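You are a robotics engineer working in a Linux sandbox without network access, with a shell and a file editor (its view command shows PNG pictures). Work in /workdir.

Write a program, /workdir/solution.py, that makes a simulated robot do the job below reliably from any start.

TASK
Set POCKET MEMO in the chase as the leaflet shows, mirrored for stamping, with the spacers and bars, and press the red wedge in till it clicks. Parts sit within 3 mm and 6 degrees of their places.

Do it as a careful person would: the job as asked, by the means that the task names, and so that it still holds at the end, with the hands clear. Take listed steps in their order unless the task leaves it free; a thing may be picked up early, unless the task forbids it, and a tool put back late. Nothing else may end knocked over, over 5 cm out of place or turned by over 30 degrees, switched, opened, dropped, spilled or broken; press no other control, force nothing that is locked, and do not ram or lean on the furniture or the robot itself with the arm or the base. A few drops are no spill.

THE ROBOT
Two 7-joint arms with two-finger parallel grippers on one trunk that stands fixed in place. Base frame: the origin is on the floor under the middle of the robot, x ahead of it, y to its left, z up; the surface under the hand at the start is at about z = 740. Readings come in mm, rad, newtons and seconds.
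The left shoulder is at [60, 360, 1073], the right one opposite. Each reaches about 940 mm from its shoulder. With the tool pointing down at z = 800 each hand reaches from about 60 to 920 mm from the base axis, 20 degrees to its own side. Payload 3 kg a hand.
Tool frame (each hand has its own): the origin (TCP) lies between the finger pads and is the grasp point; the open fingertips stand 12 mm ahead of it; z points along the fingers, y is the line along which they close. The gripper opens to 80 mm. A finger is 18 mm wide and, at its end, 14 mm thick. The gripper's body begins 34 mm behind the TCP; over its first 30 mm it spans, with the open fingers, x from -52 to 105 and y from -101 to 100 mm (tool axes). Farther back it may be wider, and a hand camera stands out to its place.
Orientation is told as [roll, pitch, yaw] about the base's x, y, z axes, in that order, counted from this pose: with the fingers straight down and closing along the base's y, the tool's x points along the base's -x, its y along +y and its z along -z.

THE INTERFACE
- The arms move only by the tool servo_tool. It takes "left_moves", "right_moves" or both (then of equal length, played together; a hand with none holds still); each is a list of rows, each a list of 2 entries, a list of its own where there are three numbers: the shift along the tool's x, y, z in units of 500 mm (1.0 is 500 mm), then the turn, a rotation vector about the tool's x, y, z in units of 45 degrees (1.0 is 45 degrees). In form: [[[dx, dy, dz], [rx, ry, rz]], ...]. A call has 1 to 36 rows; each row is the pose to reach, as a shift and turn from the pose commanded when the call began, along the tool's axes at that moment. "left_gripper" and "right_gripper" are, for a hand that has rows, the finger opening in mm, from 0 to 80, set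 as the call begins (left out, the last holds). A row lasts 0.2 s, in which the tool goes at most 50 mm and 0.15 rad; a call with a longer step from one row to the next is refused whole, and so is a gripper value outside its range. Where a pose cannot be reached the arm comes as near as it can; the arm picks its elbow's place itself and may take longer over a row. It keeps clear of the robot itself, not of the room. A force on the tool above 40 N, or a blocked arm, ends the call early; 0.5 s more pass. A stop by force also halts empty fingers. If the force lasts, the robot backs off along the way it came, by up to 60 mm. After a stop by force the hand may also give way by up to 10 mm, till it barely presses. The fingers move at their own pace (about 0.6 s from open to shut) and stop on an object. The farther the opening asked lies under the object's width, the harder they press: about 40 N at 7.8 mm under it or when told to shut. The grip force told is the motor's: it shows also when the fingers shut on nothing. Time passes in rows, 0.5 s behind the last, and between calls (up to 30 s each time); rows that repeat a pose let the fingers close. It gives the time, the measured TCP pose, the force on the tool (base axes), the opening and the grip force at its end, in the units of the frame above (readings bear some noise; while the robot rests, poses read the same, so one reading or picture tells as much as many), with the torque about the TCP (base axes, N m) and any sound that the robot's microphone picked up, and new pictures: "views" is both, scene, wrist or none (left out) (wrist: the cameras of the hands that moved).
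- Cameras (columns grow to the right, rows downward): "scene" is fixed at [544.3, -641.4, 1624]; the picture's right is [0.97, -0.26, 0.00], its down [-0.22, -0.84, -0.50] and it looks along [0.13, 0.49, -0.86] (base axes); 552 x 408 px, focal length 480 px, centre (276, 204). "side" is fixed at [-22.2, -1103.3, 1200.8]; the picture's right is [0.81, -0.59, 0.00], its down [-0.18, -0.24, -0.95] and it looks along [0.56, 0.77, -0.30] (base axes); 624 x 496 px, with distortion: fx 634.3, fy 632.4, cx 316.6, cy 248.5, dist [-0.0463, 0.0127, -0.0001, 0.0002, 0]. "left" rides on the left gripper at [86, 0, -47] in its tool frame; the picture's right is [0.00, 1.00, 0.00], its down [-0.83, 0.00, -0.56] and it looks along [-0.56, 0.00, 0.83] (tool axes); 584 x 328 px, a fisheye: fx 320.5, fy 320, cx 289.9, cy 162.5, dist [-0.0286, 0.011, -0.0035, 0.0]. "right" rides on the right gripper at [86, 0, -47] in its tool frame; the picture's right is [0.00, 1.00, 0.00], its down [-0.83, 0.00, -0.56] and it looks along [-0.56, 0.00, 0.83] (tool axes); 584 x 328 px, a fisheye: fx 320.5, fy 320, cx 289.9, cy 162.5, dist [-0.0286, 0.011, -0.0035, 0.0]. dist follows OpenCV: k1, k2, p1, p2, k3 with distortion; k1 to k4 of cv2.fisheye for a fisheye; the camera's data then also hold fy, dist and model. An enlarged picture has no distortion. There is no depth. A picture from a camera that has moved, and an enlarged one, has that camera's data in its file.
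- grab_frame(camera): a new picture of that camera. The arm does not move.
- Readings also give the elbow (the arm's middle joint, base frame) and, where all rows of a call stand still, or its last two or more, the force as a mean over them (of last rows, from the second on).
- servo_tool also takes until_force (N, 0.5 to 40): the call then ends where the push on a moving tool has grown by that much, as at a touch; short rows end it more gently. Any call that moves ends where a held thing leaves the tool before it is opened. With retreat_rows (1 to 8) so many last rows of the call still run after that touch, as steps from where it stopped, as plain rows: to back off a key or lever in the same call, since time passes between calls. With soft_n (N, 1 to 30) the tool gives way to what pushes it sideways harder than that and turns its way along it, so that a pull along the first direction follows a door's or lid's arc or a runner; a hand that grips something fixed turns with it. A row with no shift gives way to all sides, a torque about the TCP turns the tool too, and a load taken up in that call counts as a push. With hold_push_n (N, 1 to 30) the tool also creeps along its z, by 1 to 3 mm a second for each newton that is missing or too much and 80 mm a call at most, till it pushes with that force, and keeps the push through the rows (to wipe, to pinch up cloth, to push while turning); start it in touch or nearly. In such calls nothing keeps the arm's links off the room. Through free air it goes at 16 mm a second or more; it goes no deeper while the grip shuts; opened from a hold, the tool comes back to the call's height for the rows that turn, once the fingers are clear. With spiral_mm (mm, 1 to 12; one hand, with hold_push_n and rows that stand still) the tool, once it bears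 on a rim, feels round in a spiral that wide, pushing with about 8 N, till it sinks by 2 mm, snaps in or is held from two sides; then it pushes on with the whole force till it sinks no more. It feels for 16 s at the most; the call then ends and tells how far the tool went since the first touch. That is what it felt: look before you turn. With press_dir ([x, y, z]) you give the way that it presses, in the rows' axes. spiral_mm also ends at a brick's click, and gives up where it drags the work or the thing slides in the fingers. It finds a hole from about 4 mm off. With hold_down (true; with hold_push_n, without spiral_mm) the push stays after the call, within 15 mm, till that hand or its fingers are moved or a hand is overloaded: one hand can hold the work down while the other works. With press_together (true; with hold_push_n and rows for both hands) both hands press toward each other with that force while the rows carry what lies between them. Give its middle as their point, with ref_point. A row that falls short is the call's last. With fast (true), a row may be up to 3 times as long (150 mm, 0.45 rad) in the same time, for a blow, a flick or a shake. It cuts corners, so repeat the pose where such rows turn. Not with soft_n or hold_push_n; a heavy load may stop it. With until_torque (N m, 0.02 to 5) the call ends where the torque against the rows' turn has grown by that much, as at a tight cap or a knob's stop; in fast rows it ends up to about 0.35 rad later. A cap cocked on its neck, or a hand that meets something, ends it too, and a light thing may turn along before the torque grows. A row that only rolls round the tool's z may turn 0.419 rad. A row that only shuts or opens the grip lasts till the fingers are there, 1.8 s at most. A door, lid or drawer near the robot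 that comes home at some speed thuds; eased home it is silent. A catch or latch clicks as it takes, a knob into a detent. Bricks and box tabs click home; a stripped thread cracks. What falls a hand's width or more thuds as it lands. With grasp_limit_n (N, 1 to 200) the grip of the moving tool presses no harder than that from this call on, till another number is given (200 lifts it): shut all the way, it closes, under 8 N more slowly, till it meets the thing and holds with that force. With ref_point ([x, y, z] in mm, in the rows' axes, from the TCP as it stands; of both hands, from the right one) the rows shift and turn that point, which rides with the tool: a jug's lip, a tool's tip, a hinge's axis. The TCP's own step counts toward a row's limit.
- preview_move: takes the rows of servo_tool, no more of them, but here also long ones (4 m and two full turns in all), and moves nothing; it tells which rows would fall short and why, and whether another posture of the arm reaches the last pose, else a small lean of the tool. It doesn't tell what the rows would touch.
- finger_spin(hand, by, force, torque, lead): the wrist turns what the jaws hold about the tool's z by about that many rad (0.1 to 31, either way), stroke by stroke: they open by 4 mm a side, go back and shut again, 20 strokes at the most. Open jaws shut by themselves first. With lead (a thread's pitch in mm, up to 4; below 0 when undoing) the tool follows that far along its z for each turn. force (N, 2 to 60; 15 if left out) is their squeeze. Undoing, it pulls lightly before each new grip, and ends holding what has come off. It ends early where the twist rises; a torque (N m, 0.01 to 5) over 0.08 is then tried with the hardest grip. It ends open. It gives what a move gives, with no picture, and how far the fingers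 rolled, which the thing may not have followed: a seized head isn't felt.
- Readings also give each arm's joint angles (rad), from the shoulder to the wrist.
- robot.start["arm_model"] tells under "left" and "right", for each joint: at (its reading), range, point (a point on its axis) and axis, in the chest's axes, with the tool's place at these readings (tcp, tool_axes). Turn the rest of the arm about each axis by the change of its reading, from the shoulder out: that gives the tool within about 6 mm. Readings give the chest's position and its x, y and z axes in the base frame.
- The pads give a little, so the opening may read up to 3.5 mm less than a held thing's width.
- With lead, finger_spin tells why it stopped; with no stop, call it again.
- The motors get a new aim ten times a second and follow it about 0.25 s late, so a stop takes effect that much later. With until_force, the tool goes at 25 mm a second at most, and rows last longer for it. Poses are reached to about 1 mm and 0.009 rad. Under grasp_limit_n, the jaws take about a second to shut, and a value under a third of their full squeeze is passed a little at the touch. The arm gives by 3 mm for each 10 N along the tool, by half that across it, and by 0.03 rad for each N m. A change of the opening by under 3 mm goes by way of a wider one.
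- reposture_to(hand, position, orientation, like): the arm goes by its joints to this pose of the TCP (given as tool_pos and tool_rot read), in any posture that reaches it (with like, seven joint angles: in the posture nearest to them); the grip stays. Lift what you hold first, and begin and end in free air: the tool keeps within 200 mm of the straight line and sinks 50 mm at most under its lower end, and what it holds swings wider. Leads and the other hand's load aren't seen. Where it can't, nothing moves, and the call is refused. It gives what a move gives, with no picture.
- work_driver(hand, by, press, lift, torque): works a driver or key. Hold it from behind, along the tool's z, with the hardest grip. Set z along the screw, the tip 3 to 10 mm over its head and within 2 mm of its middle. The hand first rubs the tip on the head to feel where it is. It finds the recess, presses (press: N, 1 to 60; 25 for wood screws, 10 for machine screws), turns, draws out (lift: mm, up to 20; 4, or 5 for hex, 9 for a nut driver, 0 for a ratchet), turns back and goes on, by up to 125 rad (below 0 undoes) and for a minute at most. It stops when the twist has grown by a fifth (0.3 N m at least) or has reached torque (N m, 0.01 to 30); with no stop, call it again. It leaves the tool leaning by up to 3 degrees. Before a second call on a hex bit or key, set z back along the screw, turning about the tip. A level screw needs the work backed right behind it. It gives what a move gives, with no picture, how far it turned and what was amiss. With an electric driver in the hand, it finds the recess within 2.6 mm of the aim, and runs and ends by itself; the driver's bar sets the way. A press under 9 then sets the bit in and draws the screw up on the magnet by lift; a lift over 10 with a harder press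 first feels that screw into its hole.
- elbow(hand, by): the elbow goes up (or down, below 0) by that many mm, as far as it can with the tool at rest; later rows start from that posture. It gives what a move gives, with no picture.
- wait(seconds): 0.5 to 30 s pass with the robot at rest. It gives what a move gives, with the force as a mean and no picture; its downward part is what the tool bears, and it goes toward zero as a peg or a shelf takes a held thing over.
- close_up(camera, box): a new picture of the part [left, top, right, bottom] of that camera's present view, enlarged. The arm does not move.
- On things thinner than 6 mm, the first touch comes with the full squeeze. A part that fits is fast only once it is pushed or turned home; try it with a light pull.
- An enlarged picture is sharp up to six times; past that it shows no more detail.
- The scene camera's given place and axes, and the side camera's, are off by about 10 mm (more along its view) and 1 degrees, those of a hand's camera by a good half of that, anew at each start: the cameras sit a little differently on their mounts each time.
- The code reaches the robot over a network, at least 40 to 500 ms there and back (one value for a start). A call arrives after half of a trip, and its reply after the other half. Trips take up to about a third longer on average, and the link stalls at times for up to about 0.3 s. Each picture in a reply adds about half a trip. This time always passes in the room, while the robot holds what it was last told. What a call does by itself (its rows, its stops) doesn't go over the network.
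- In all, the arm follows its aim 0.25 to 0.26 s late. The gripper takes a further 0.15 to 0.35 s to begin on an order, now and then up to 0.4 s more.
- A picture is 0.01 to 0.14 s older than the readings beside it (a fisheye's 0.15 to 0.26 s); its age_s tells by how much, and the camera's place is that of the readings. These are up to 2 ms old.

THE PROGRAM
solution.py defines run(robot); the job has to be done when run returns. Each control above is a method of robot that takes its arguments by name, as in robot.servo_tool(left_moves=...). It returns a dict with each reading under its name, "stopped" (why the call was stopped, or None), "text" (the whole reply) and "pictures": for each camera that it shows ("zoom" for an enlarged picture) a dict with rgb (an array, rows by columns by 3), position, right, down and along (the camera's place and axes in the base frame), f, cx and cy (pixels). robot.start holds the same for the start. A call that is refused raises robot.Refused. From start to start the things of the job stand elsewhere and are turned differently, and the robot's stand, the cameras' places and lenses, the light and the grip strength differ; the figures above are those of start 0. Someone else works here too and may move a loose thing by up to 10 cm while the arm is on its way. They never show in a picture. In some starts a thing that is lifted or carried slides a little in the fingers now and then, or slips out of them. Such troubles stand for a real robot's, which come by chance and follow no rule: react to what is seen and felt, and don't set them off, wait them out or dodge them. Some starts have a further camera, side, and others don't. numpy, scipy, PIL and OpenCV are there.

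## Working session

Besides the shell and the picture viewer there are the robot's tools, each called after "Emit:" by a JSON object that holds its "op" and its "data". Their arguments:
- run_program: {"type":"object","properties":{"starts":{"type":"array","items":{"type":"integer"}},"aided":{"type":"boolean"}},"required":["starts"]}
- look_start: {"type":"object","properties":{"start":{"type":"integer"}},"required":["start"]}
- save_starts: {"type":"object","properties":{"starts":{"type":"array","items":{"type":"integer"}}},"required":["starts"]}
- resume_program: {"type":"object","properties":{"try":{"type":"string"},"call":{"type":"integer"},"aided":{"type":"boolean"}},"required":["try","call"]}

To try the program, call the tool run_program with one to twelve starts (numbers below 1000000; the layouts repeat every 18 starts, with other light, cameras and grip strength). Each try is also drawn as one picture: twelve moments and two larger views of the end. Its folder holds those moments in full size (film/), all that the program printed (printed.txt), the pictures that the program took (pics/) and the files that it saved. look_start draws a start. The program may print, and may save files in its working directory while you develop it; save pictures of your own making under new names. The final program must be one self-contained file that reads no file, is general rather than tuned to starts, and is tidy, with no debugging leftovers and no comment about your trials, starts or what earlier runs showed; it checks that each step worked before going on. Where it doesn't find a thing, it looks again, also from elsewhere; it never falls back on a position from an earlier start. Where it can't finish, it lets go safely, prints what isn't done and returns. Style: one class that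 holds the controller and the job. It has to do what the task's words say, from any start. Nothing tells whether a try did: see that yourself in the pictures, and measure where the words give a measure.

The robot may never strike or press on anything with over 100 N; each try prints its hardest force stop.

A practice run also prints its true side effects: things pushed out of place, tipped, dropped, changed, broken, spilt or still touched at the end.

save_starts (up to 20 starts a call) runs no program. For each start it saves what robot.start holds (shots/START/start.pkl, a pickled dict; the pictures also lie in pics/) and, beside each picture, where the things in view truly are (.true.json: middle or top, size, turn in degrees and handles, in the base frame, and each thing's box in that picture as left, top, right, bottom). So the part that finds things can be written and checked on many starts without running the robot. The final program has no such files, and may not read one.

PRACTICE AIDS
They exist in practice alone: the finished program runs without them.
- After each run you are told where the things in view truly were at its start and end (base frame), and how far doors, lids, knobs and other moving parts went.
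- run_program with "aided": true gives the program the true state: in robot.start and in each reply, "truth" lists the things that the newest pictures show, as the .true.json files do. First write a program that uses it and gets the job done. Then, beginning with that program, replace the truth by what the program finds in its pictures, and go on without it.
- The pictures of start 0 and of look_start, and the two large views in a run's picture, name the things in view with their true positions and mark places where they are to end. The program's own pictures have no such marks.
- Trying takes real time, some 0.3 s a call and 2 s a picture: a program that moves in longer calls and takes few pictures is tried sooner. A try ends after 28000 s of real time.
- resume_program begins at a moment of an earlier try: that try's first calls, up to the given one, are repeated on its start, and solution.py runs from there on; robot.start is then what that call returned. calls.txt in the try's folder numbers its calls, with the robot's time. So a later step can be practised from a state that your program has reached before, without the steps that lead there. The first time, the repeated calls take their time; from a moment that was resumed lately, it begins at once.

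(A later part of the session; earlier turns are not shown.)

```bash
cd /workdir && sed -n 1,450p src/b_job.py
```

```text
# ---------------------------------------------------------------- the job

def lay_out():
    """The place of each part in the chase, in the order of the leaflet's steps."""
    slots, back, behind = [], INNER_DEPTH / 2, WALL_HEIGHT
    for line in LINES:
        right = (INNER_WIDTH if len(line) > 1 else SIZE[line[0]][0]) / 2
        for index, kind in enumerate(line):
            width, depth, height = SIZE[kind]
            slots.append(SimpleNamespace(kind=kind, pose=frame((right - width / 2, back - depth / 2, height / 2)),
                                         first=index == 0, last=index == len(line) - 1, behind=behind, filled=None))
            right -= width
        back, behind = back - depth, height
    return slots


def setting_grips(slot):
    """Poses of the tool, in the part's frame, that leave room for the fingers at the slot."""
    width, _, height = SIZE[slot.kind]
    top = height / 2 + TIP
    if slot.kind == "wedge":
        return [hand_pose((0, -2, top - 10), np.pi / 2)]
    if slot.kind == "wide bar":
        return [hand_pose((0, 0, top - 9), yaw) for yaw in (0, np.pi)]
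    if slot.kind == "narrow bar":  # by the end that lies beside a low spacer
        return [hand_pose((np.cos(yaw) * width / 2, 0, top - 6), yaw) for yaw in (0, np.pi)]
    aside = 0 if slot.first else width / 2 - PAD_HALF_WIDTH - (4 if slot.last else 3)
    return [hand_pose((aside, 0, top - (7.5 if slot.kind in GLYPH else 6)), yaw) for yaw in (0, np.pi)]


def likenesses(kind, pose):
    """The poses in which a part looks and serves the same, the most upright first."""
    turns = [frame()]
    if kind == "O" or kind not in GLYPH:
        turns.append(frame(yaw=np.pi))
    if kind not in GLYPH:
        turns += [frame(pitch=np.pi), frame(roll=np.pi)]
    return sorted((pose @ turn for turn in turns), key=lambda other: -round(other[2, 2], 3))


def rested(kind, pose):
    """The pose shifted to stand over the origin, touching the level of it."""
    return nudged(pose, extent(kind, pose)[2] / 2 * UP - pose[:3, 3])


def squared(pose):
    """A part's pose in the tool's frame, once the fingers have centred it and turned it flat to their pads."""
    pinched = pose[:3, abs(pose[1, :3]).argmax()]
    turn = np.cross(pinched * np.sign(pinched[1]), (0, 1, 0))
    return nudged(pose, np.r_[0, -pose[1, 3], 0, turn / np.sinc(np.arcsin(norm(turn)) / np.pi)])


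def shifting_grips(kind, pose):
    """Poses of the tool, in the frame of a part that lies anyhow, that would hold it; with a cost, the least first."""
    size, grips = np.array(SIZE[kind]), []
    axes = [axis for axis in range(3) if abs(pose[2, axis]) < 0.55 and size[axis] < 60]
    for axis, way, askew, tilt in product(axes, (-1, 1), range(-36, 37, 12), range(-30, 51, 5)):
        across = way * pose[:3, axis]
        if askew and abs(tilt) < 20:  # closing askew of the faces is only for reaching far
            continue
        level = frame(pose[:3, 3], heading(across) + (askew - 90) * DEG, roll=np.arcsin(across[2]))
        length, width, height = extent(kind, inv(level) @ pose)
        grip = inv(pose) @ level @ hand_pose((0, 0, 0), tilt=tilt * DEG) @ frame((0, 0, -TIP))
        for depth, slide in product((3, 6, 9, 12), np.linspace(-1, 1, 9)):
            moved = nudged(grip, (level[:3, :3] @ (slide * length / 2, 0, height / 2 - depth)) @ pose[:3, :3])
            area = 4 * (abs(apply(moved, PAD_POINTS)) < size / 2).all(1).sum()
            if area > 45 and width < 66 and not (askew and abs(slide) * length > 6):
                grips.append((abs(askew) + abs(tilt) / 4 + abs(slide) * length / 5 + 1500 / area
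                              + 12 * (axis == 2 and kind in GLYPH), moved))
    return sorted(grips, key=lambda grip: grip[0])


def ways_down(kind, grip, turns):
    """How a gripped part can be left within so many quarter turns of upright.

    Gives the index of its resting, and its pose as it is let go, leaning where the hand needs that.
    """
    hand = apply(grip, np.r_[finger_points(30), BODY_POINTS])
    for index, rest in enumerate(RESTINGS):
        tool = rest @ grip
        uprightness = rest[2, 2] if kind in GLYPH else abs(rest[2, 2])
        if uprightness < 0.5 - turns or abs(tool[2, 1]) > 0.1 or tool[2, 2] > -0.2:
            continue
        for angle in -np.sign(tool[2, 0]) * np.arange(0, 25, 4) * DEG:
            lean = rested(kind, nudged(rest, np.r_[0, 0, 0, angle * tool[:3, 1]]))
            heights = apply(lean, hand)[:, 2]
            if heights.min() > 1.2 and heights[-len(BODY_POINTS):].min() > 6:
                yield index, lean
                break


class Typesetter:
    def __init__(self, robot):
        self.robot = robot
        self.now = robot.start
        self.arms = [SimpleNamespace(name=name, side=side, shoulder=np.array([60, 360 * side, 1073.0]), mount=MOUNT,
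                                     resting=False, held=None)
                     for name, side in (("right", -1), ("left", 1))]
        for arm in self.arms:
            arm.aim = self.tool(arm)
        self.table = TABLE_GUESS
        self.chase = self.leaflet = None
        self.galleys, self.parts = [], []
        self.fall = None  # where the part in work was last, if it may have toppled
        self.slots = lay_out()
        self.clicked = False

    # ------------------------------------------------------------ moving

    def reading(self, arm, name):
        return np.array(self.now[f"{arm.name}_{name}"], float)

    def tool(self, arm):
        return hand_pose(self.reading(arm, "tool_pos"), *self.reading(arm, "tool_rot")[::-1])

    def mid_yaw(self, arm, position):
        """The hand's yaw with the last joint in the middle of its range."""
        return heading(position - arm.shoulder) - arm.side * 45 * DEG

    def angles(self, arm, pose):
        """Yaw, tilt and roll of a tool pose, the yaw on the turn that the wrist can make."""
        roll, tilt, yaw = Rotation.from_matrix((pose @ FINGERS_DOWN)[:3, :3]).as_euler("xyz")
        middle = self.mid_yaw(arm, pose[:3, 3])
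        return np.array([middle + wrap(yaw - middle), tilt, roll])

    def wrist(self, arm, pose):
        flange = pose[:3, 3] - WRIST_BACK * pose[:3, 2]
        outward = flange - arm.shoulder
        outward -= (outward @ pose[:3, 2]) * pose[:3, 2]
        return flange - WRIST_ASIDE * outward / norm(outward), outward

    def reaches(self, arm, pose, spare=0.0):
        wrist, outward = self.wrist(arm, pose)
        twist = wrap(heading(-outward @ pose[:3, :3]) + arm.side * 45 * DEG)
        return (380 + spare < norm(wrist - arm.shoulder) < ARM_LENGTH - spare
                and abs(twist) < (153 - spare / 2) * DEG and arm.side * pose[1, 3] > -230)

    def path(self, arm, start, goal, step):
        one, other = self.angles(arm, start), self.angles(arm, goal)
        shift = goal[:3, 3] - start[:3, 3]
        count = int(max(norm(shift) / step, norm(other - one) / min(0.13, 0.02 * step))) + 1
        return [hand_pose(start[:3, 3] + shift * k / count, *one + (other - one) * k / count)
                for k in range(1, count + 1)]

    def move(self, arm, *goals, step=35.0, opening=None, settle=0, **options):
        """Goes through the goals at step mm a row; tells whether the hand went all the way."""
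        poses = [arm.aim]
        for goal in goals:
            poses += self.path(arm, poses[-1], goal, step)
        poses = poses[1:] + poses[-1:] * settle
        if opening is not None:
            options[f"{arm.name}_gripper"] = float(np.clip(opening, 0, 80))
        arm.resting = False
        for first in range(0, len(poses), 36):
            batch = poses[first:first + 36]
            rows = [[(row[:3, 3] / 500).tolist(), (Rotation.from_matrix(row[:3, :3]).as_rotvec() / (45 * DEG)).tolist()]
                    for row in inv(arm.aim) @ batch]
            self.now = self.robot.servo_tool(**{f"{arm.name}_moves": rows}, **options)
            error = self.tool(arm)[:3, 3] - batch[-1][:3, 3]
            if self.now["stopped"] or "short" in self.now["text"] or norm(error) > 15:
                arm.aim = self.tool(arm)
                return False
            # Rows count from the robot's own aim, which is known only roughly after a stop.
            arm.aim = nudged(batch[-1], error * (0.3 if settle and step > 10 else 0))
        return True

    def trim(self, arm, goal, step=12.0):
        """Goes to a pose, and makes up for what the friction in the joints leaves of the way."""
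        for _ in range(4):
            self.move(arm, goal, step=step, settle=1)
            error = (self.tool(arm) - goal)[:3, 3]
            if abs(error).max() < 0.75 or norm(self.reading(arm, "ft_force")) > 4:
                break
            arm.aim, step = nudged(goal, 0.7 * error), 1.5

    def lifted(self, pose, height=CARRY_HEIGHT):
        """A pose of the tool, raised so that the fingers and what they hold pass over the other parts."""
        rises = [0, self.table + height - pose[2, 3]]
        for held in filter(None, (arm.held for arm in self.arms)):
            part = pose @ held.pose
            rises.append(self.table + 40 + extent(held.kind, part)[2] / 2 - part[2, 3])
        return nudged(pose, max(rises) * UP)

    def travel(self, arm, goal, opening=None):
        """Takes the hand to a pose in free air, with the other arm out of the way and the elbow upright."""
        for other in self.arms:
            swivelled = abs(self.reading(other, "joint angles")[2]) > 0.9 and not other.held
            if not other.resting and (other is not arm or swivelled):
                self.park(other)
        self.steer(arm, goal, opening)

    def steer(self, arm, goal, opening=None):
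        """Goes to a pose over the parts and round the leaflet."""
        def drawn_back(pose):
            away = self.leaflet[:3, 1] if self.leaflet is not None else np.zeros(3)
            ahead = (pose[:3, 3] - self.leaflet[:3, 3]) @ away + 170 if away.any() else 0
            return nudged(pose, 20 * UP - away * max(ahead, 40))

        def room_along(route):
            poses = [pose for one, other in zip(route, route[1:]) for pose in self.path(arm, one, other, 25)]
            return min(self.room(arm, poses, width, solids).min(), 8) - 50 * sum(
                not self.reaches(arm, pose, -5) for pose in poses)

        start, solids = self.lifted(arm.aim), self.solids()
        width = max(self.reading(arm, "gripper_width"), opening or 0)
        ways = [[], [drawn_back(start)], [drawn_back(goal)], [drawn_back(start), drawn_back(goal)]]
        route = max(([start, *way, goal] for way in ways), key=room_along)
        if not self.move(arm, *route, step=25 if arm.held else 42, opening=opening, settle=3):
            raise LookupError(f"the {arm.name} hand was stopped on its way")

    def park(self, arm):
        """Draws an arm back, in a posture that keeps its elbow over the shoulder."""
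        outward = (arm.aim[:3, 3] - arm.shoulder) * (1, 1, 0)
        self.steer(arm, self.lifted(nudged(arm.aim, outward * min(0, 580 / norm(outward) - 1)), 240))
        rest = arm.shoulder + (320, 30 * arm.side, 7)
        self.now = self.robot.reposture_to(hand=arm.name, position=rest.tolist(), orientation=[0, 0, 0],
                                           like=[0, -0.75, 0, 2.7, 0, 1.2, 0])
        arm.aim, arm.resting = self.tool(arm), True

    # ------------------------------------------------------------ what stands in the way

    def fixtures(self):
        solids = []
        for galley, quarter in product(self.galleys, range(4)):
            rim = galley @ frame(yaw=quarter * np.pi / 2) @ frame((GALLEY_WIDTH / 2 - 2, 0, GALLEY_RIM / 2))
            solids.append((rim, (6, GALLEY_WIDTH, GALLEY_RIM)))
        if self.chase is not None:
            solids += placed(self.chase, model("chase").solids) + self.forme()
        return solids + self.leaflet_solids()

    def leaflet_solids(self):
        if self.leaflet is None:
            return []
        slab = self.leaflet @ frame(roll=LEAFLET_SLOPE) @ frame((0, LEAFLET_LENGTH / 2, -60))
        return [(slab, (LEAFLET_WIDTH + 16, LEAFLET_LENGTH, 124))]

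    def forme(self):
        return [(self.chase @ slot.filled, SIZE[slot.kind]) for slot in self.slots if slot.filled is not None]

    def loose_solids(self, but=None):
        return [(part.pose, np.add(SIZE[part.kind], 2 * RELIEF * UP)) for part in self.parts
                if part.score > 0.5 and (but is None or norm((part.pose - but.pose)[:3, 3]) > 12)]

    def solids(self, but=None):
        ground = [(frame((0, 0, self.table - 100)), (4000, 4000, 200))]
        ground += [(galley, (GALLEY_WIDTH, GALLEY_WIDTH, 2 * GALLEY_FLOOR)) for galley in self.galleys]
        return ground + self.fixtures() + self.loose_solids(but)

    def room(self, arm, poses, opening, solids):
        """The room to spare round the hand, for each of several poses."""
        fingers = finger_points(opening)
        points = np.array([[*apply(pose, np.r_[fingers, BODY_POINTS]), self.wrist(arm, pose)[0]] for pose in poses])
        return (clearance(points, solids) - np.r_[[0] * len(fingers), [5] * len(BODY_POINTS), 75]).min(1)

    def support(self, point):
        """The height of the surface under a point."""
        if (abs(apply(inv(self.chase), point)[:2]) < (INNER_WIDTH / 2, INNER_DEPTH / 2)).all():
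            return self.chase[2, 3]
        on_galley = any((abs(apply(inv(galley), point)[:2]) < GALLEY_WIDTH / 2).all() for galley in self.galleys)
        return self.table + GALLEY_FLOOR * on_galley

    # ------------------------------------------------------------ looking

    def picture(self, arm, target=None, half=None):
        """An enlarged picture from the hand's camera: of half mm round a target, or as wide as can be."""
        middle, radius = np.array([290.0, 164.0]), 164.0
        if target is not None:
            sight = apply(inv(self.tool(arm) @ arm.mount), target)
            radius = np.clip(320 * half / norm(sight), 50, 164)
            middle = middle + 320 * np.arctan2(norm(sight[:2]), sight[2]) * sight[:2] / (norm(sight[:2]) + 1e-6)
            middle = np.clip(middle, radius, np.array([584, 328]) - radius)
        box = [round(edge) for edge in (*(middle.round() - int(radius)), *(middle.round() + int(radius)))]
        shot = self.robot.close_up(camera=arm.name, box=box)["pictures"]["zoom"]
        tool = self.tool(arm)
        axes = Rotation.from_matrix(np.transpose([shot["right"], shot["down"], shot["along"]])).as_matrix()
        tool[:3, :3] = axes @ MOUNT[:3, :3].T
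        return SimpleNamespace(arm=arm, tool=tool, camera=tool @ arm.mount, focal=shot["f"],
                               centre=np.array([shot["cx"], shot["cy"]]),
                               image=cv2.GaussianBlur(np.float32(shot["rgb"]), (0, 0), 0.8),
                               fingers=placed(tool, finger_solids(self.reading(arm, "gripper_width"))))

    def viewpoint(self, arm, target, distance, yaw, tilt=28 * DEG, pull=1.0):
        """A free pose of the hand with the target in sight, turned about as asked."""
        def at(turn, lean):
            pose = hand_pose(target, turn, lean)
            return pose @ frame(distance * np.array([0.47, 0, -0.883]) - MOUNT[:3, 3])

        choices = product(yaw + np.arange(-180, 180, 20) * DEG, np.arange(-35, 36, 7) * DEG)
        solids = self.solids()
        for choice in sorted(choices, key=lambda c: pull * abs(c[0] - yaw) + abs(c[1] - tilt)):
            pose = at(*choice)
            if self.reaches(arm, pose, 20) and self.room(arm, [pose], 80, solids)[0] > 15:
                return pose
        raise LookupError("there is no place to look from")

    def overview(self, shift=(0, 0)):
        """Pictures of the whole table from above."""
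        views = []
        for arm, columns in zip(self.arms, ((-520, -290, -60), (170, 400))):
            rows = [(450, 34), (590, 24), (660, 5)]
            for y in columns:
                for x, tilt in rows:
                    camera = (x + shift[0], y + shift[1], self.table + 390)
                    pose = hand_pose(camera, 0, tilt * DEG) @ frame(-MOUNT[:3, 3])
                    while pose[0, 3] > 450 and not self.reaches(arm, pose, 15):
                        pose[0, 3] -= 10
                    self.travel(arm, pose, opening=80)
                    views.append(self.picture(arm))
                rows.reverse()
        return views

    def mosaic(self, views, height):
        centre = np.array([700, -50, height])
        tops = np.array([top_view(view, centre, 660, 3) for view in views])
        return np.ma.median(np.ma.masked_invalid(tops), axis=0).filled(np.nan), centre, 3

    def calibrate(self, arm):
        """Finds how the camera sits on the hand from views of the chase, and feels for the chase's floor."""
        middle = self.chase[:3, 3]
        across = heading(self.chase[:, 1]) - arm.side * 90 * DEG
        views = []
        for aside in (-100, 100):
            self.travel(arm, self.viewpoint(arm, middle + (-60, -aside * arm.side, 0), 290, 0.0, 7 * DEG), 80)
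            views.append(self.picture(arm, middle, 105))
        for yaw, tilt, distance in ((0, 0, 170), (across, -10, 170), (across, 25, 190), (2 * across, 25, 220)):
            self.travel(arm, self.viewpoint(arm, middle, distance, yaw, tilt * DEG, pull=3))
            views.append(self.picture(arm, middle, 100))
        mount, found = fit_mount(views, MOUNT, self.chase)
        if found.share < ENOUGH:
            raise LookupError(f"the {arm.name} camera does not make out the chase")
        self.chase = found.pose
        above = hand_pose(self.chase[:3, 3] + (TIP + 9) * UP, across)
        if not self.reaches(arm, above):
            above = hand_pose(above[:3, 3] + (-20, 25 * arm.side, 0), across)
        self.travel(arm, self.lifted(above), opening=0)
        self.move(arm, above, step=12, settle=2)
        if self.move(arm, nudged(above, -20 * UP), step=1, until_force=3):
            raise LookupError("the floor of the chase was not felt")
        self.move(arm, step=1, settle=6, hold_push_n=4)
        arm.aim = self.tool(arm)
        floor = arm.aim[2, 3] - TIP
        arm.mount, found = fit_mount(views, mount, self.chase, floor)
        self.chase, self.table = found.pose, floor - FLOOR_HEIGHT

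    def get_bearings(self, attempt):
        views = self.overview(np.multiply(attempt, (-20, 25)))
        # The tab and the leaflet face away from the setter.
        self.chase = find_chase(*self.mosaic(views, self.table + 10), np.arange(-132, -45, 3) * DEG)
        if self.chase is None:
            raise LookupError("the chase is not in sight")
        self.leaflet = find_leaflet(*self.mosaic(views, self.table), self.chase)
        for arm in self.arms[::-1]:
            self.calibrate(arm)
        for view in views:
            view.camera = view.tool @ view.arm.mount
        self.leaflet = find_leaflet(*self.mosaic(views, self.table), self.chase)
        self.galleys = [nudged(pose, -5 * UP) for pose in find_galleys(*self.mosaic(views, self.table + 5))]
        self.take_stock(views)

    def standing(self, view, kind, face, rest=0):
        """The pose of a part in one of its restings whose top face shows there."""
        relief = RELIEF * (rest == 0)
        height = extent(kind, RESTINGS[rest])[2]
        top = along_sight(view, face[:3, 3], self.support(face[:3, 3]) + height + relief)
        return frame(top - (height / 2 + relief) * UP, heading(face[:, 0])) @ RESTINGS[rest]

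    def detect(self, view, centre, half):
        """Whatever looks like a loose part in one view."""
        def in_the_open(pose, solids):
            points = pose[:3, 3] + np.array([0 * UP, (self.support(pose[:3, 3]) + 4 - pose[2, 3]) * UP])
            return (clearance(points, solids).min() > 2
                    and not hidden(points, view.camera[:3, 3], self.leaflet_solids()).any())

        parts, solids = [], self.fixtures()
        for score, letter, face in find_types(view, centre, half, self.table):
            pose = self.standing(view, letter, face)
            if in_the_open(pose, self.forme()):
                parts.append(SimpleNamespace(kind=letter, pose=pose, score=score))
                solids.append((pose, np.add(SIZE[letter], 6)))
        for kind in sorted({slot.kind for slot in self.slots if slot.filled is None} - set(GLYPH)):
            hits = [(score, self.standing(view, kind, face, rest))
                    for score, rest, face in find_blocks(view, centre, half, self.table, kind) if score > 0.25]
            for score, pose in [hit for hit in hits if in_the_open(hit[1], solids)][:5]:
                found = fit([view], kind, pose, solids, reach=3)
                parts.append(SimpleNamespace(kind=kind, pose=found.pose, score=score * (0.3 + 0.7 * found.share)))
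        return parts

    def note(self, parts):
        """Keeps the best of the sightings that share a place."""
        self.parts = []
        for part in sorted(parts, key=lambda part: -part.score - (part.kind in GLYPH)):
            rivals = [(other.pose, SIZE[other.kind]) for other in self.parts]
            if clearance(part.pose[:3, 3], rivals) > 1.5:
                self.parts.append(part)

    def take_stock(self, views):
        self.note([part for view in views for part in
                   self.detect(view, along_sight(view, apply(view.camera, UP), self.table), 260)])

    def approach(self, place):
        """Takes the handier arm to where its camera has a place in sight."""
        arm = min(self.arms, key=lambda arm: norm(place - arm.shoulder) + 90 * arm.resting)
        self.travel(arm, self.viewpoint(arm, place, 200, self.angles(arm, arm.aim)[0], pull=0.15), opening=80)
        return arm

    def examine(self, part):
        """Looks closely at a part and its neighbours; gives the part as it lies now, or None."""
        place = part.pose[:3, 3]
        arm = self.approach(place)
        sightings = self.detect(self.picture(arm, place, 130), place, 125)
        self.note(sightings + [other for other in self.parts if norm(other.pose[:3, 3] - place) > 45])
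        near = [other for other in self.parts if other.kind == part.kind and norm(other.pose[:3, 3] - place) < 45]
        if not near:
            return None
        part, half = near[0], max(SIZE[part.kind]) / 2 + 20
        views = [self.picture(arm, part.pose[:3, 3], half)]
        beside = [arm.aim @ frame(shift) for shift in ((0, 70, 0), (0, -70, 0), (70, 0, -20), (-70, 0, -20))]
        self.travel(arm, max(beside, key=lambda pose: 100 * self.reaches(arm, pose, 10)
                             + min(15, self.room(arm, [pose], 80, self.solids())[0])))
        views.append(self.picture(arm, part.pose[:3, 3], half))
        found = self.recognise(views, part)
        if found.share < ENOUGH:
            part.score = 0.0
            return None
        part.pose, part.score = found.pose, 1.0
        return part

    def recognise(self, views, part):
        """Fits a part to close views; a block is tried on each face that it may lie on."""
        turns = [frame()] if part.kind in GLYPH else swaps(part.kind)
        foot = frame((*part.pose[:2, 3], self.support(part.pose[:3, 3])))
        solids = self.fixtures() + self.loose_solids(part)
        fits = [fit(views, part.kind, foot @ rested(part.kind, part.pose @ turn), solids, slack=(1, 0.004))
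                for turn in turns]
        return max(fits, key=lambda found: found.strength + 0.04 * abs(found.pose[2, 2]))

    def study(self, kind, guess):
        """Looks at a part from all round to see how it lies; gives the part, or None."""
        place, views = guess[:3, 3], []
        arm = min(self.arms, key=lambda arm: norm(place - arm.shoulder))
        for yaw in self.mid_yaw(arm, place) + np.array([-120, -40, 40, 120]) * DEG:
            self.travel(arm, self.viewpoint(arm, place, 185, yaw, -7 * DEG, pull=3), opening=80)
            views.append(self.picture(arm, place, 75))
        solids = [solid for solid in self.solids() if clearance(place, [solid]) < 40 + max(SIZE[kind]) / 2]
        found = fit_fallen(views, kind, guess, self.support(place), solids)
        if found.share < ENOUGH or clearance(found.pose[:3, 3], solids) < 3:
            return None
        self.fall = found.pose
```

```bash
cd /workdir && sed -n 451,900p src/b_job.py
```

```text
        return SimpleNamespace(kind=kind, pose=found.pose, score=1.0)

    def hunt(self, kind, views):
        """Studies what shows in the views, is not accounted for and might be that part, toppled or not."""
        hits, known = [], self.forme() + self.loose_solids() + placed(self.chase, model("chase").solids[1:2])
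        for view in views:
            centre = along_sight(view, apply(view.camera, UP), self.table)
            half = 0.6 * norm(centre - view.camera[:3, 3])
            seen = find_blocks(view, centre, half, self.table, kind)
            seen += [(score, 0, face) for score, letter, face in find_types(view, centre, half, self.table)
                     if letter == kind]
            for score, rest, face in seen:
                pose = self.standing(view, kind, face, rest)
                if not hidden(pose[None, :3, 3], view.camera[:3, 3], self.leaflet_solids())[0]:
                    hits.append((score * (1 if clearance(pose[:3, 3], known) > 4 else 0.2), rest, pose))
        if self.fall is not None:
            hits = [(score / (1 + norm((pose - self.fall)[:2, 3]) / 200), rest, pose) for score, rest, pose in hits]
            hits.append((1.0 if extent(kind, self.fall)[2] > 40 else 0.2, None, self.fall))
        guesses = distinct(sorted(hits, key=lambda hit: -hit[0]), 14)[:3]
        return next(filter(None, (self.study(kind, pose) for _, _, pose in guesses)), None)

    def locate(self, kind):
        """Finds the part that fell, or else any loose one of that kind."""
        for attempt in range(3):
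            views = self.overview(np.multiply(attempt - 1, (-40, 50))) if attempt else []
            if self.fall is None:
                if views:
                    self.take_stock(views)
                for _ in range(4):
                    choices = [part for part in self.parts if part.kind == kind and part.score > 0.45 - 0.1 * attempt]
                    part = choices and self.examine(max(choices, key=lambda part: part.score))
                    if part:
                        return part
            elif not views:
                views = [self.picture(self.approach(self.fall[:3, 3]), self.fall[:3, 3], 130)]
            part = self.hunt(kind, views)
            if part:
                return part
        raise RuntimeError(f"the {kind} is nowhere to be seen")

    def refit_chase(self, arm):
        solids = self.forme() + self.loose_solids()
        if arm.held:
            solids.append((self.tool(arm) @ arm.held.pose, np.add(SIZE[arm.held.kind], 3)))
        view = self.picture(arm, self.chase[:3, 3], 95)
        fits = [fit([view], "chase", self.chase, solids, reach, turn * DEG, slack=FLAT)
                for reach, turn in ((2, 1.5), (12, 8))]
        found = max(fits, key=lambda found: found.strength)
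        if found.share < ENOUGH:
            raise LookupError("the chase is not where it was")
        self.chase = frame((*found.pose[:2, 3], self.chase[2, 3]), heading(found.pose[:, 0]))
        return view

    # ------------------------------------------------------------ choosing grips

    def grasp(self, arm, kind, pose, grip, solids):
        """A way to take a part that lies at pose with that grip, or None."""
        tool = pose @ grip
        if not (self.reaches(arm, tool) and self.reaches(arm, self.lifted(tool))):
            return None
        width = abs(grip[:3, 1]) @ SIZE[kind]
        for gap in (14, 8, 4):
            room = self.room(arm, [tool, nudged(tool, 15 * UP)], width + gap, solids).min()
            if room > (1.5 if gap > 4 else 0):
                cost = 14 - gap + 3 * arm.resting + norm(tool[:3, 3] - arm.shoulder) / 50
                return SimpleNamespace(arm=arm, pose=pose, grip=grip, width=width, opening=width + gap, cost=cost,
                                       spot=None)
        return None

    def direct_grasp(self, slot, pose, solids):
        """The best grasp with which a part can go straight to its slot, or None."""
        grasps = [self.grasp(arm, slot.kind, like, grip, solids)
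                  for arm, grip, like in product(self.arms, setting_grips(slot), likenesses(slot.kind, pose))
                  if like[2, 2] > 0.99 and self.reaches(arm, self.chase @ slot.pose @ grip, 6)]
        return min(filter(None, grasps), key=lambda grasp: grasp.cost, default=None)

    def free_spots(self, part):
        """Clear places on the table between the arms."""
        grid = np.array(list(product(np.arange(-230, 120, 20), np.arange(-400, 401, 20), [0]))) + (
            self.chase[0, 3], 0, self.table + 5)
        room = clearance(grid, self.fixtures() + self.loose_solids(part)) - max(SIZE[part.kind]) / 2
        merit = np.minimum(room, 45) - 0.08 * norm(grid[:, :2] - (520, 0), axis=1)
        hits = [(merit[i], None, frame(grid[i])) for i in np.argsort(-merit)[:150]
                if room[i] > 15 and self.support(grid[i]) == self.table]
        return [(*pose[:2, 3], self.table) for _, _, pose in distinct(hits, 70)[:6]]

    def shifting_grasp(self, slot, pose, solids, spots, carries):
        """A grasp, with a free spot to leave the part at, that gets it to its slot in so many carries, or None."""
        @lru_cache(None)
        def leads_on(rest, index):
            return self.shifting_grasp(slot, places[index] @ rested(slot.kind, RESTINGS[rest]), solids, spots[:2],
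                                       carries - 1)

        if carries == 1:
            return self.direct_grasp(slot, pose, solids)
        places = [frame(spot, yaw * DEG) for spot in spots for yaw in sorted(range(-180, 180, 30), key=abs)]
        best, tried = None, 0
        for (cost, grip), arm in product(shifting_grips(slot.kind, pose), self.arms):
            if tried > 40 or (best and cost + 16 > best.cost):
                break
            hold = inv(squared(inv(grip)))
            ways = list(ways_down(slot.kind, hold, carries - 2))
            grasp = ways and self.grasp(arm, slot.kind, pose, grip, solids)
            if not grasp or (best and grasp.cost + cost >= best.cost):
                continue
            tried += 1
            for (rest, lean), (index, place) in product(ways, enumerate(places)):
                down = self.grasp(arm, slot.kind, nudged(place @ lean, UP), hold, solids)
                if down and down.opening > down.width + 10 and leads_on(rest, index):
                    grasp.spot = place @ lean, place @ rested(slot.kind, RESTINGS[rest])
                    best, grasp.cost = grasp, grasp.cost + cost
                    break
        return best

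    # ------------------------------------------------------------ taking and leaving parts

    def take(self, part, grasp):
        arm, pose = grasp.arm, grasp.pose
        self.travel(arm, self.lifted(pose @ grasp.grip), grasp.opening)
        view = self.picture(arm, pose[:3, 3], max(SIZE[part.kind]) / 2 + 16)
        found = fit([view], part.kind, pose, self.fixtures() + self.loose_solids(part), 3, slack=FLAT)
        if found.share < ENOUGH:
            raise LookupError(f"the {part.kind} has moved")
        tool = found.pose @ grasp.grip
        self.trim(arm, nudged(tool, 16 * UP))
        if not self.move(arm, tool, step=3, until_force=6, settle=2):
            raise LookupError(f"something is in the way of the fingers at the {part.kind}")
        self.move(arm, opening=0, step=1, settle=6)
        self.parts, self.fall = [other for other in self.parts if other is not part], None
        hold = squared(inv(self.tool(arm)) @ found.pose)
        arm.held = SimpleNamespace(kind=part.kind, pose=hold, width=abs(hold[1, :3]) @ SIZE[part.kind],
                                   origin=self.tool(arm) @ hold)
        self.check_grip(arm)

    def check_grip(self, arm):
        if not -4 < self.reading(arm, "gripper_width") - arm.held.width < 1.5:
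            raise LookupError(f"the {arm.held.kind} is not in the fingers as it should be")

    def view_held(self, arm):
        """Measures how the part sits between the fingers."""
        held = arm.held
        self.check_grip(arm)
        view = self.picture(arm, (self.tool(arm) @ held.pose)[:3, 3], max(SIZE[held.kind]) / 2 + 15)
        found = fit([view], held.kind, view.tool @ held.pose, reach=3, turn=10 * DEG,
                    axes=view.tool[:3, [2, 0, 1]], slack=(0.3, 0.004))
        if found.share < ENOUGH:
            raise LookupError(f"the {held.kind} has slid in the fingers")
        # One view tells little about distance, so the part is mostly taken to have kept its place along the pads.
        seen = inv(view.tool) @ found.pose
        sight = seen[:3, 3] - arm.mount[:3, 3]
        held.pose = nudged(seen, sight * 0.8 * (held.pose - seen)[0, 3] / sight[0])

    def put_down(self, arm, leaning, standing):
        held = arm.held
        tool = leaning @ inv(held.pose)
        self.travel(arm, self.lifted(tool))
        self.move(arm, nudged(tool, 10 * UP), step=10, until_force=6)
        self.move(arm, nudged(tool, -2 * UP), step=1.2, until_force=5)
        self.move(arm, opening=held.width + 14, step=1, settle=5)
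        arm.held = None
        if likenesses(held.kind, leaning)[0][2, 2] > 0.98:
            self.parts.append(SimpleNamespace(kind=held.kind, pose=standing, score=1.1))
        else:
            self.fall = standing
        clear = arm.aim @ frame((0, 0, -15))
        self.move(arm, clear, self.lifted(clear, extent(held.kind, standing)[2] + 48), step=10)

    # ------------------------------------------------------------ setting

    def holding(self, arm, slot, offset):
        """The pose of the tool that gives the held part that offset from its slot."""
        return self.chase @ slot.pose @ offset @ inv(arm.held.pose)

    def offset(self, slot, pose):
        """A pose of a part, relative to its slot."""
        offsets = likenesses(slot.kind, inv(self.chase @ slot.pose) @ pose)
        return max(offsets, key=np.trace)

    def ease(self, arm, slot, *offsets, force=4):
        """Guides the held part along a way that ought to be free but for its very end."""
        if not self.move(arm, *(self.holding(arm, slot, offset) for offset in offsets), step=2.5, until_force=force):
            missing = (offsets[-1] - self.offset(slot, self.tool(arm) @ arm.held.pose))[:3, 3]
            if norm(missing) > 3:
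                raise LookupError(f"the {slot.kind} met something on its way into the chase")
            arm.held.pose = arm.held.pose @ frame((missing[2] - 0.5) * UP)

    def feel(self, arm, slot, contact, way):
        """Moves the held part one way until it touches, as it should at contact, and learns from that how it sits."""
        way = np.array(way, float)
        for force in (2.8, 2.5):  # an early stop may be noise, so it is tried once more
            if self.move(arm, self.holding(arm, slot, nudged(contact, 4.5 * way)), step=0.7, until_force=force):
                raise LookupError(f"the {slot.kind} found nothing to rest against")
            missing = (contact - self.offset(slot, self.tool(arm) @ arm.held.pose))[:3, 3] @ way
            if missing < 1.2:
                break
        if abs(missing) > 3.5:
            raise LookupError(f"the {slot.kind} came to rest too early")
        arm.held.pose = arm.held.pose @ frame(missing * way)

    def fingertips(self, arm, slot):
        """Where in the chase the fingertips would be with the held part in its slot."""
        points = finger_points(arm.held.width)
        return apply(slot.pose @ inv(arm.held.pose), points[points[:, 2] == TIP])

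    def release(self, arm, slot, short=0.0):
        """Lets go of the part, which counts as loose until it is seen in its slot."""
        self.move(arm, opening=arm.held.width + 6, step=1, settle=5)
        arm.held = None
        part = SimpleNamespace(kind=slot.kind, pose=self.chase @ slot.pose @ frame((0, -short, 0)), score=1.1)
        self.parts.append(part)
        self.move(arm, self.lifted(arm.aim, FLOOR_HEIGHT + 28 + TIP), step=4)
        return part

    def set_sort(self, arm, slot):
        """Slides a type or spacer up to its neighbour; the last of a line follows the left wall into its gap.

        Behind the wide bar the fingers have no room to open, so the part is left short of it.
        """
        short = SWING if slot.behind > WALL_HEIGHT else 0
        z = max(1.3, slot.behind + 1.5 - self.fingertips(arm, slot)[:, 2].min())
        beside = slot.pose[0, 3] + SIZE[slot.kind][0] / 2 - self.fingertips(arm, slot)[:, 0].max()
        x, y = (min(4, beside - 1.8), -23.7) if slot.last else (-6, -max(3.5, short))
        self.trim(arm, self.holding(arm, slot, frame((x, y, 27))))
        self.ease(arm, slot, frame((x, y, z)))
        if slot.last:
            self.feel(arm, slot, frame((-1.05, y, z)), (-1, 0, 0))
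            self.trim(arm, self.holding(arm, slot, frame((-1.05, y, z))), step=1.5)
            way = (-2, y), (-2, -18), (-0.6, -12), (-0.6, -short - 2)
            self.ease(arm, slot, *(frame((*point, z)) for point in way), force=8)
        else:
            self.feel(arm, slot, frame((0, y, z)), (1, 0, 0))
        self.trim(arm, self.holding(arm, slot, frame((-0.6 if slot.last else 0.3, -short, z))), step=1.5)
        return self.release(arm, slot, short)

    def push(self, arm, slot, part, axis):
        """Pushes a part home along its line (axis 0) or toward the tab (axis 1) with the outside of the fingers."""
        way, size = np.eye(3)[axis], np.array(SIZE[slot.kind])
        start = self.offset(slot, part.pose)[:3, 3] * (1, 1, 0)
        if size[0] > 60:  # a bar, with the lower corners of both fingers
            lean = 25 * DEG * (slot.kind == "narrow bar")
            tool = hand_pose((0, 0, 9.5 if lean else 4), np.pi / 2, lean) @ frame((PAD_HALF_WIDTH, 0, -TIP))
        else:
            tool = hand_pose([(-PAD_HALF_WIDTH, -5, 14 + TIP), (0, -FINGER_THICKNESS, 14 + TIP)][axis],
                             (arm.side - 1) * np.pi / 2)

        def at(offset):
            return self.chase @ slot.pose @ frame(offset - size * (way + UP) / 2) @ tool

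        self.travel(arm, self.lifted(at(start - 3.5 * way), 50), 40 * (size[0] > 60))
        if not self.move(arm, at(start - 3.5 * way), step=3, until_force=5):
            raise LookupError(f"there is no room for the fingers beside the {slot.kind}")
        self.move(arm, at(start * (1 - way) + 2 * way), step=1, until_force=3.5)
        self.move(arm, nudged(arm.aim, -3 * self.chase[:3, axis]), step=2)
        part.pose = self.chase @ slot.pose @ frame(start * (1 - way))

    def tilt_in(self, arm, slot, y, z, short):
        """Dips one end of a bar, leans it on its wall and lowers the other end past the opposite wall."""
        way = np.sign(arm.held.pose[0, 0])
        length, _, height = SIZE[slot.kind]

        def at(x, low, high, short=0):
            corner = np.array([way * length / 2, 0, -height / 2])
            slope = np.arcsin((high - low) / length)
            return frame(corner + (way * x, y - short, low), pitch=way * slope) @ frame(-corner)

        self.trim(arm, self.holding(arm, slot, at(-5, 27, 36, short)))
        self.ease(arm, slot, at(-5, 5, 14.5, short), at(-5, 5, 14.5))
        self.feel(arm, slot, at(-0.1, 5, 14.5), (way, 0, 0))
        self.trim(arm, self.holding(arm, slot, at(-0.1, 5, 14.5)), step=1.5)
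        self.ease(arm, slot, at(0.6, 5, 12), at(0.6, 5, max(z, 9)), at(-z / 20, 1.5, z))
        self.trim(arm, self.holding(arm, slot, at(-z / 20, 1.5, z)), step=1.5)
        return self.release(arm, slot, -y)

    def set_wide_bar(self, arm, slot):
        """Lays the bar across the middle of the open part of the chase, where the fingers have room."""
        return self.tilt_in(arm, slot, -22, 1.5, 0)

    def set_narrow_bar(self, arm, slot):
        return self.tilt_in(arm, slot, -0.5, SIZE["spacer"][2] + 0.8 - self.fingertips(arm, slot)[:, 2].min(), 3.5)

    def set_wedge(self, arm, slot):
        """Leans the wedge on the narrow bar just over the wall, and lowers it along the bar."""
        z = max(1.5, slot.behind + 1.3 - self.fingertips(arm, slot)[:, 2].min())
        self.trim(arm, self.holding(arm, slot, frame((0, -5, 27))))
        self.ease(arm, slot, frame((0, -5, WALL_HEIGHT + 4)))
        self.feel(arm, slot, frame((0, -5, WALL_HEIGHT)), -UP)
        self.trim(arm, self.holding(arm, slot, frame((0, -5, 12.4))), step=1.5)
        self.feel(arm, slot, frame((0, 0, 12.4)), (0, 1, 0))
        self.move(arm, self.holding(arm, slot, frame((0, 3, 12.4))), step=1)
        self.ease(arm, slot, frame((0, 3, 8)), frame((0, -0.3, 6)), frame((0, -0.3, z)), force=10)
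        return self.release(arm, slot)

    def look_into_chase(self, arm):
        self.travel(arm, self.viewpoint(arm, self.chase[:3, 3], 175, self.angles(arm, arm.aim)[0], 14 * DEG), 80)
        return self.refit_chase(arm)

    def check_slot(self, arm, slot, part):
        """Looks where a part lies that was left at its slot."""
        self.look_into_chase(arm)
        view = self.picture(arm, part.pose[:3, 3], max(SIZE[slot.kind]) / 2 + 20)
        fits = [fit([view], slot.kind, pose, self.fixtures(), reach, 6 * DEG, slack=FLAT)
                for pose, reach in ((part.pose, 2.5), (part.pose @ frame((0, -4, 0)), 8))]
        found = max(fits, key=lambda found: found.strength)
        if found.share < ENOUGH:
            raise LookupError(f"the {slot.kind} is not where it was left")
        part.pose = found.pose

    def at_slot(self, slot, part, aside=2.0, short=1.8):
        """Whether a part lies in its slot, or no more than that to the left or short of it."""
        offset = self.offset(slot, part.pose)
        x, y, z = offset[:3, 3]
        turn = Rotation.from_matrix(offset[:3, :3]).magnitude()
        return -aside < x < 2 and -short < y < 2 and z < 2 and turn < (3 + short) * DEG

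    def seat(self, arm, slot, part):
        """Pushes a part that lies short of its slot home, and checks that it is there."""
        if self.offset(slot, part.pose)[0, 3] < -2:
            self.push(arm, slot, part, 0)
        if not self.at_slot(slot, part):
            self.push(arm, slot, part, 1)
        self.check_slot(arm, slot, part)
        if not slot.last and self.at_slot(slot, part, aside=9) and self.offset(slot, part.pose)[0, 3] < -0.8:
            self.push(arm, slot, part, 0)
            self.check_slot(arm, slot, part)
        if not self.at_slot(slot, part):
            raise LookupError(f"the {slot.kind} does not sit in its place")
        slot.filled = inv(self.chase) @ part.pose
        self.parts = [other for other in self.parts if other is not part]

    def set_part(self, grasp, slot):
        arm = grasp.arm
        self.travel(arm, self.lifted(self.chase @ slot.pose @ grasp.grip, CARRY_HEIGHT + 8))
        self.view_held(arm)
        self.refit_chase(arm)
        setter = {"wide bar": self.set_wide_bar, "narrow bar": self.set_narrow_bar, "wedge": self.set_wedge}
        self.seat(arm, slot, setter.get(slot.kind, self.set_sort)(arm, slot))

    def bring(self, slot):
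        """One carry of a part: into its slot, or to a spot from where it can be set."""
        part = self.locate(slot.kind)
        if self.at_slot(slot, part, 2 if slot.last else 9, 25 if slot.kind == "wide bar" else 13):
            return self.seat(min(self.arms, key=lambda arm: arm.resting), slot, part)
        solids, spots = self.solids(but=part), self.free_spots(part)
        plans = (self.shifting_grasp(slot, part.pose, solids, spots, carries) for carries in (1, 2, 3, 4))
        grasp = next(filter(None, plans), None)
        if not grasp:
            raise LookupError(f"the {slot.kind} cannot be gripped where it lies")
        self.take(part, grasp)
        if grasp.spot:
            self.put_down(grasp.arm, *grasp.spot)
        else:
            self.set_part(grasp, slot)

    def press_wedge(self, attempt):
        slot = self.slots[-1]
        top = self.chase @ slot.filled @ hand_pose((0, 0, SIZE["wedge"][2] / 2 + TIP), np.pi / 2)
        arm = min((arm for arm in self.arms if self.reaches(arm, top)), key=lambda arm: arm.resting)
        self.travel(arm, self.lifted(top), opening=0)
        self.move(arm, nudged(top, 12 * UP), step=12, settle=2)
        self.move(arm, nudged(top, -15 * UP), step=0.8, until_force=22 + 6 * attempt)
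        self.clicked = any(sound in self.now["text"] for sound in ("click", "snap"))
        self.move(arm, self.lifted(arm.aim), step=10)

    def inspect(self):
        """The parts of the locked forme that are not seen in their places."""
        view, amiss = self.look_into_chase(min(self.arms, key=lambda arm: arm.resting)), []
        for slot in self.slots:
            pose, slot.filled = self.chase @ slot.filled, None
            found = fit([view], slot.kind, pose, self.fixtures(), 2, 3 * DEG, slack=FLAT)
            slot.filled = inv(self.chase) @ pose
            if (found.sought and found.share < ENOUGH) or norm(self.offset(slot, found.pose)[:2, 3]) > 3:
                amiss.append(slot.kind)
        return amiss

    def recover(self):
        """Lifts the hands clear, and lays what they still hold on a free spot."""
        for arm in self.arms:
            held = arm.held
            if held and self.reading(arm, "gripper_width") < 5:
                arm.held = None
                self.fall = frame((*(arm.aim @ held.pose)[:2, 3], self.table + 15))
            if not arm.resting:
                self.move(arm, self.lifted(arm.aim), step=8, settle=1)
            if arm.held:
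                self.put_down(arm, held.origin, held.origin)

    def persist(self, step, done, tries):
        """Repeats a step, clearing up after each setback, until it is done."""
        attempt = 0
        while not done():
            if attempt == tries:
                raise RuntimeError("a step failed again and again")
            try:
                if attempt:
                    self.recover()
                step(attempt)
            except (LookupError, self.robot.Refused) as setback:
                print(f"Trying again: {setback}.")
            attempt += 1

    def stand_clear(self, _):
        self.recover()
        for arm in self.arms:
            if not arm.resting:
                self.park(arm)

    def work(self):
        try:
            self.persist(self.get_bearings, lambda: self.parts, 3)
            for slot in self.slots:
                self.persist(lambda _: self.bring(slot), lambda: slot.filled is not None, 10)
            self.persist(self.press_wedge, lambda: self.clicked, 3)
            amiss = self.inspect()
            print("The wedge has clicked;", f"not seen in place: {', '.join(amiss)}." if amiss else "all is in place.")
        except (RuntimeError, LookupError, self.robot.Refused) as problem:
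            missing = [slot.kind for slot in self.slots if slot.filled is None]
            print(f"Stopped, as {problem}. Not set: {', '.join(missing) or 'nothing'}.",
                  "The wedge has clicked." if self.clicked else "The wedge is not locked.")
        try:
            self.persist(self.stand_clear, lambda: all(arm.resting for arm in self.arms), 3)
        except RuntimeError:
            print("The hands could not be drawn back.")


def run(robot):
    Typesetter(robot).work()
```

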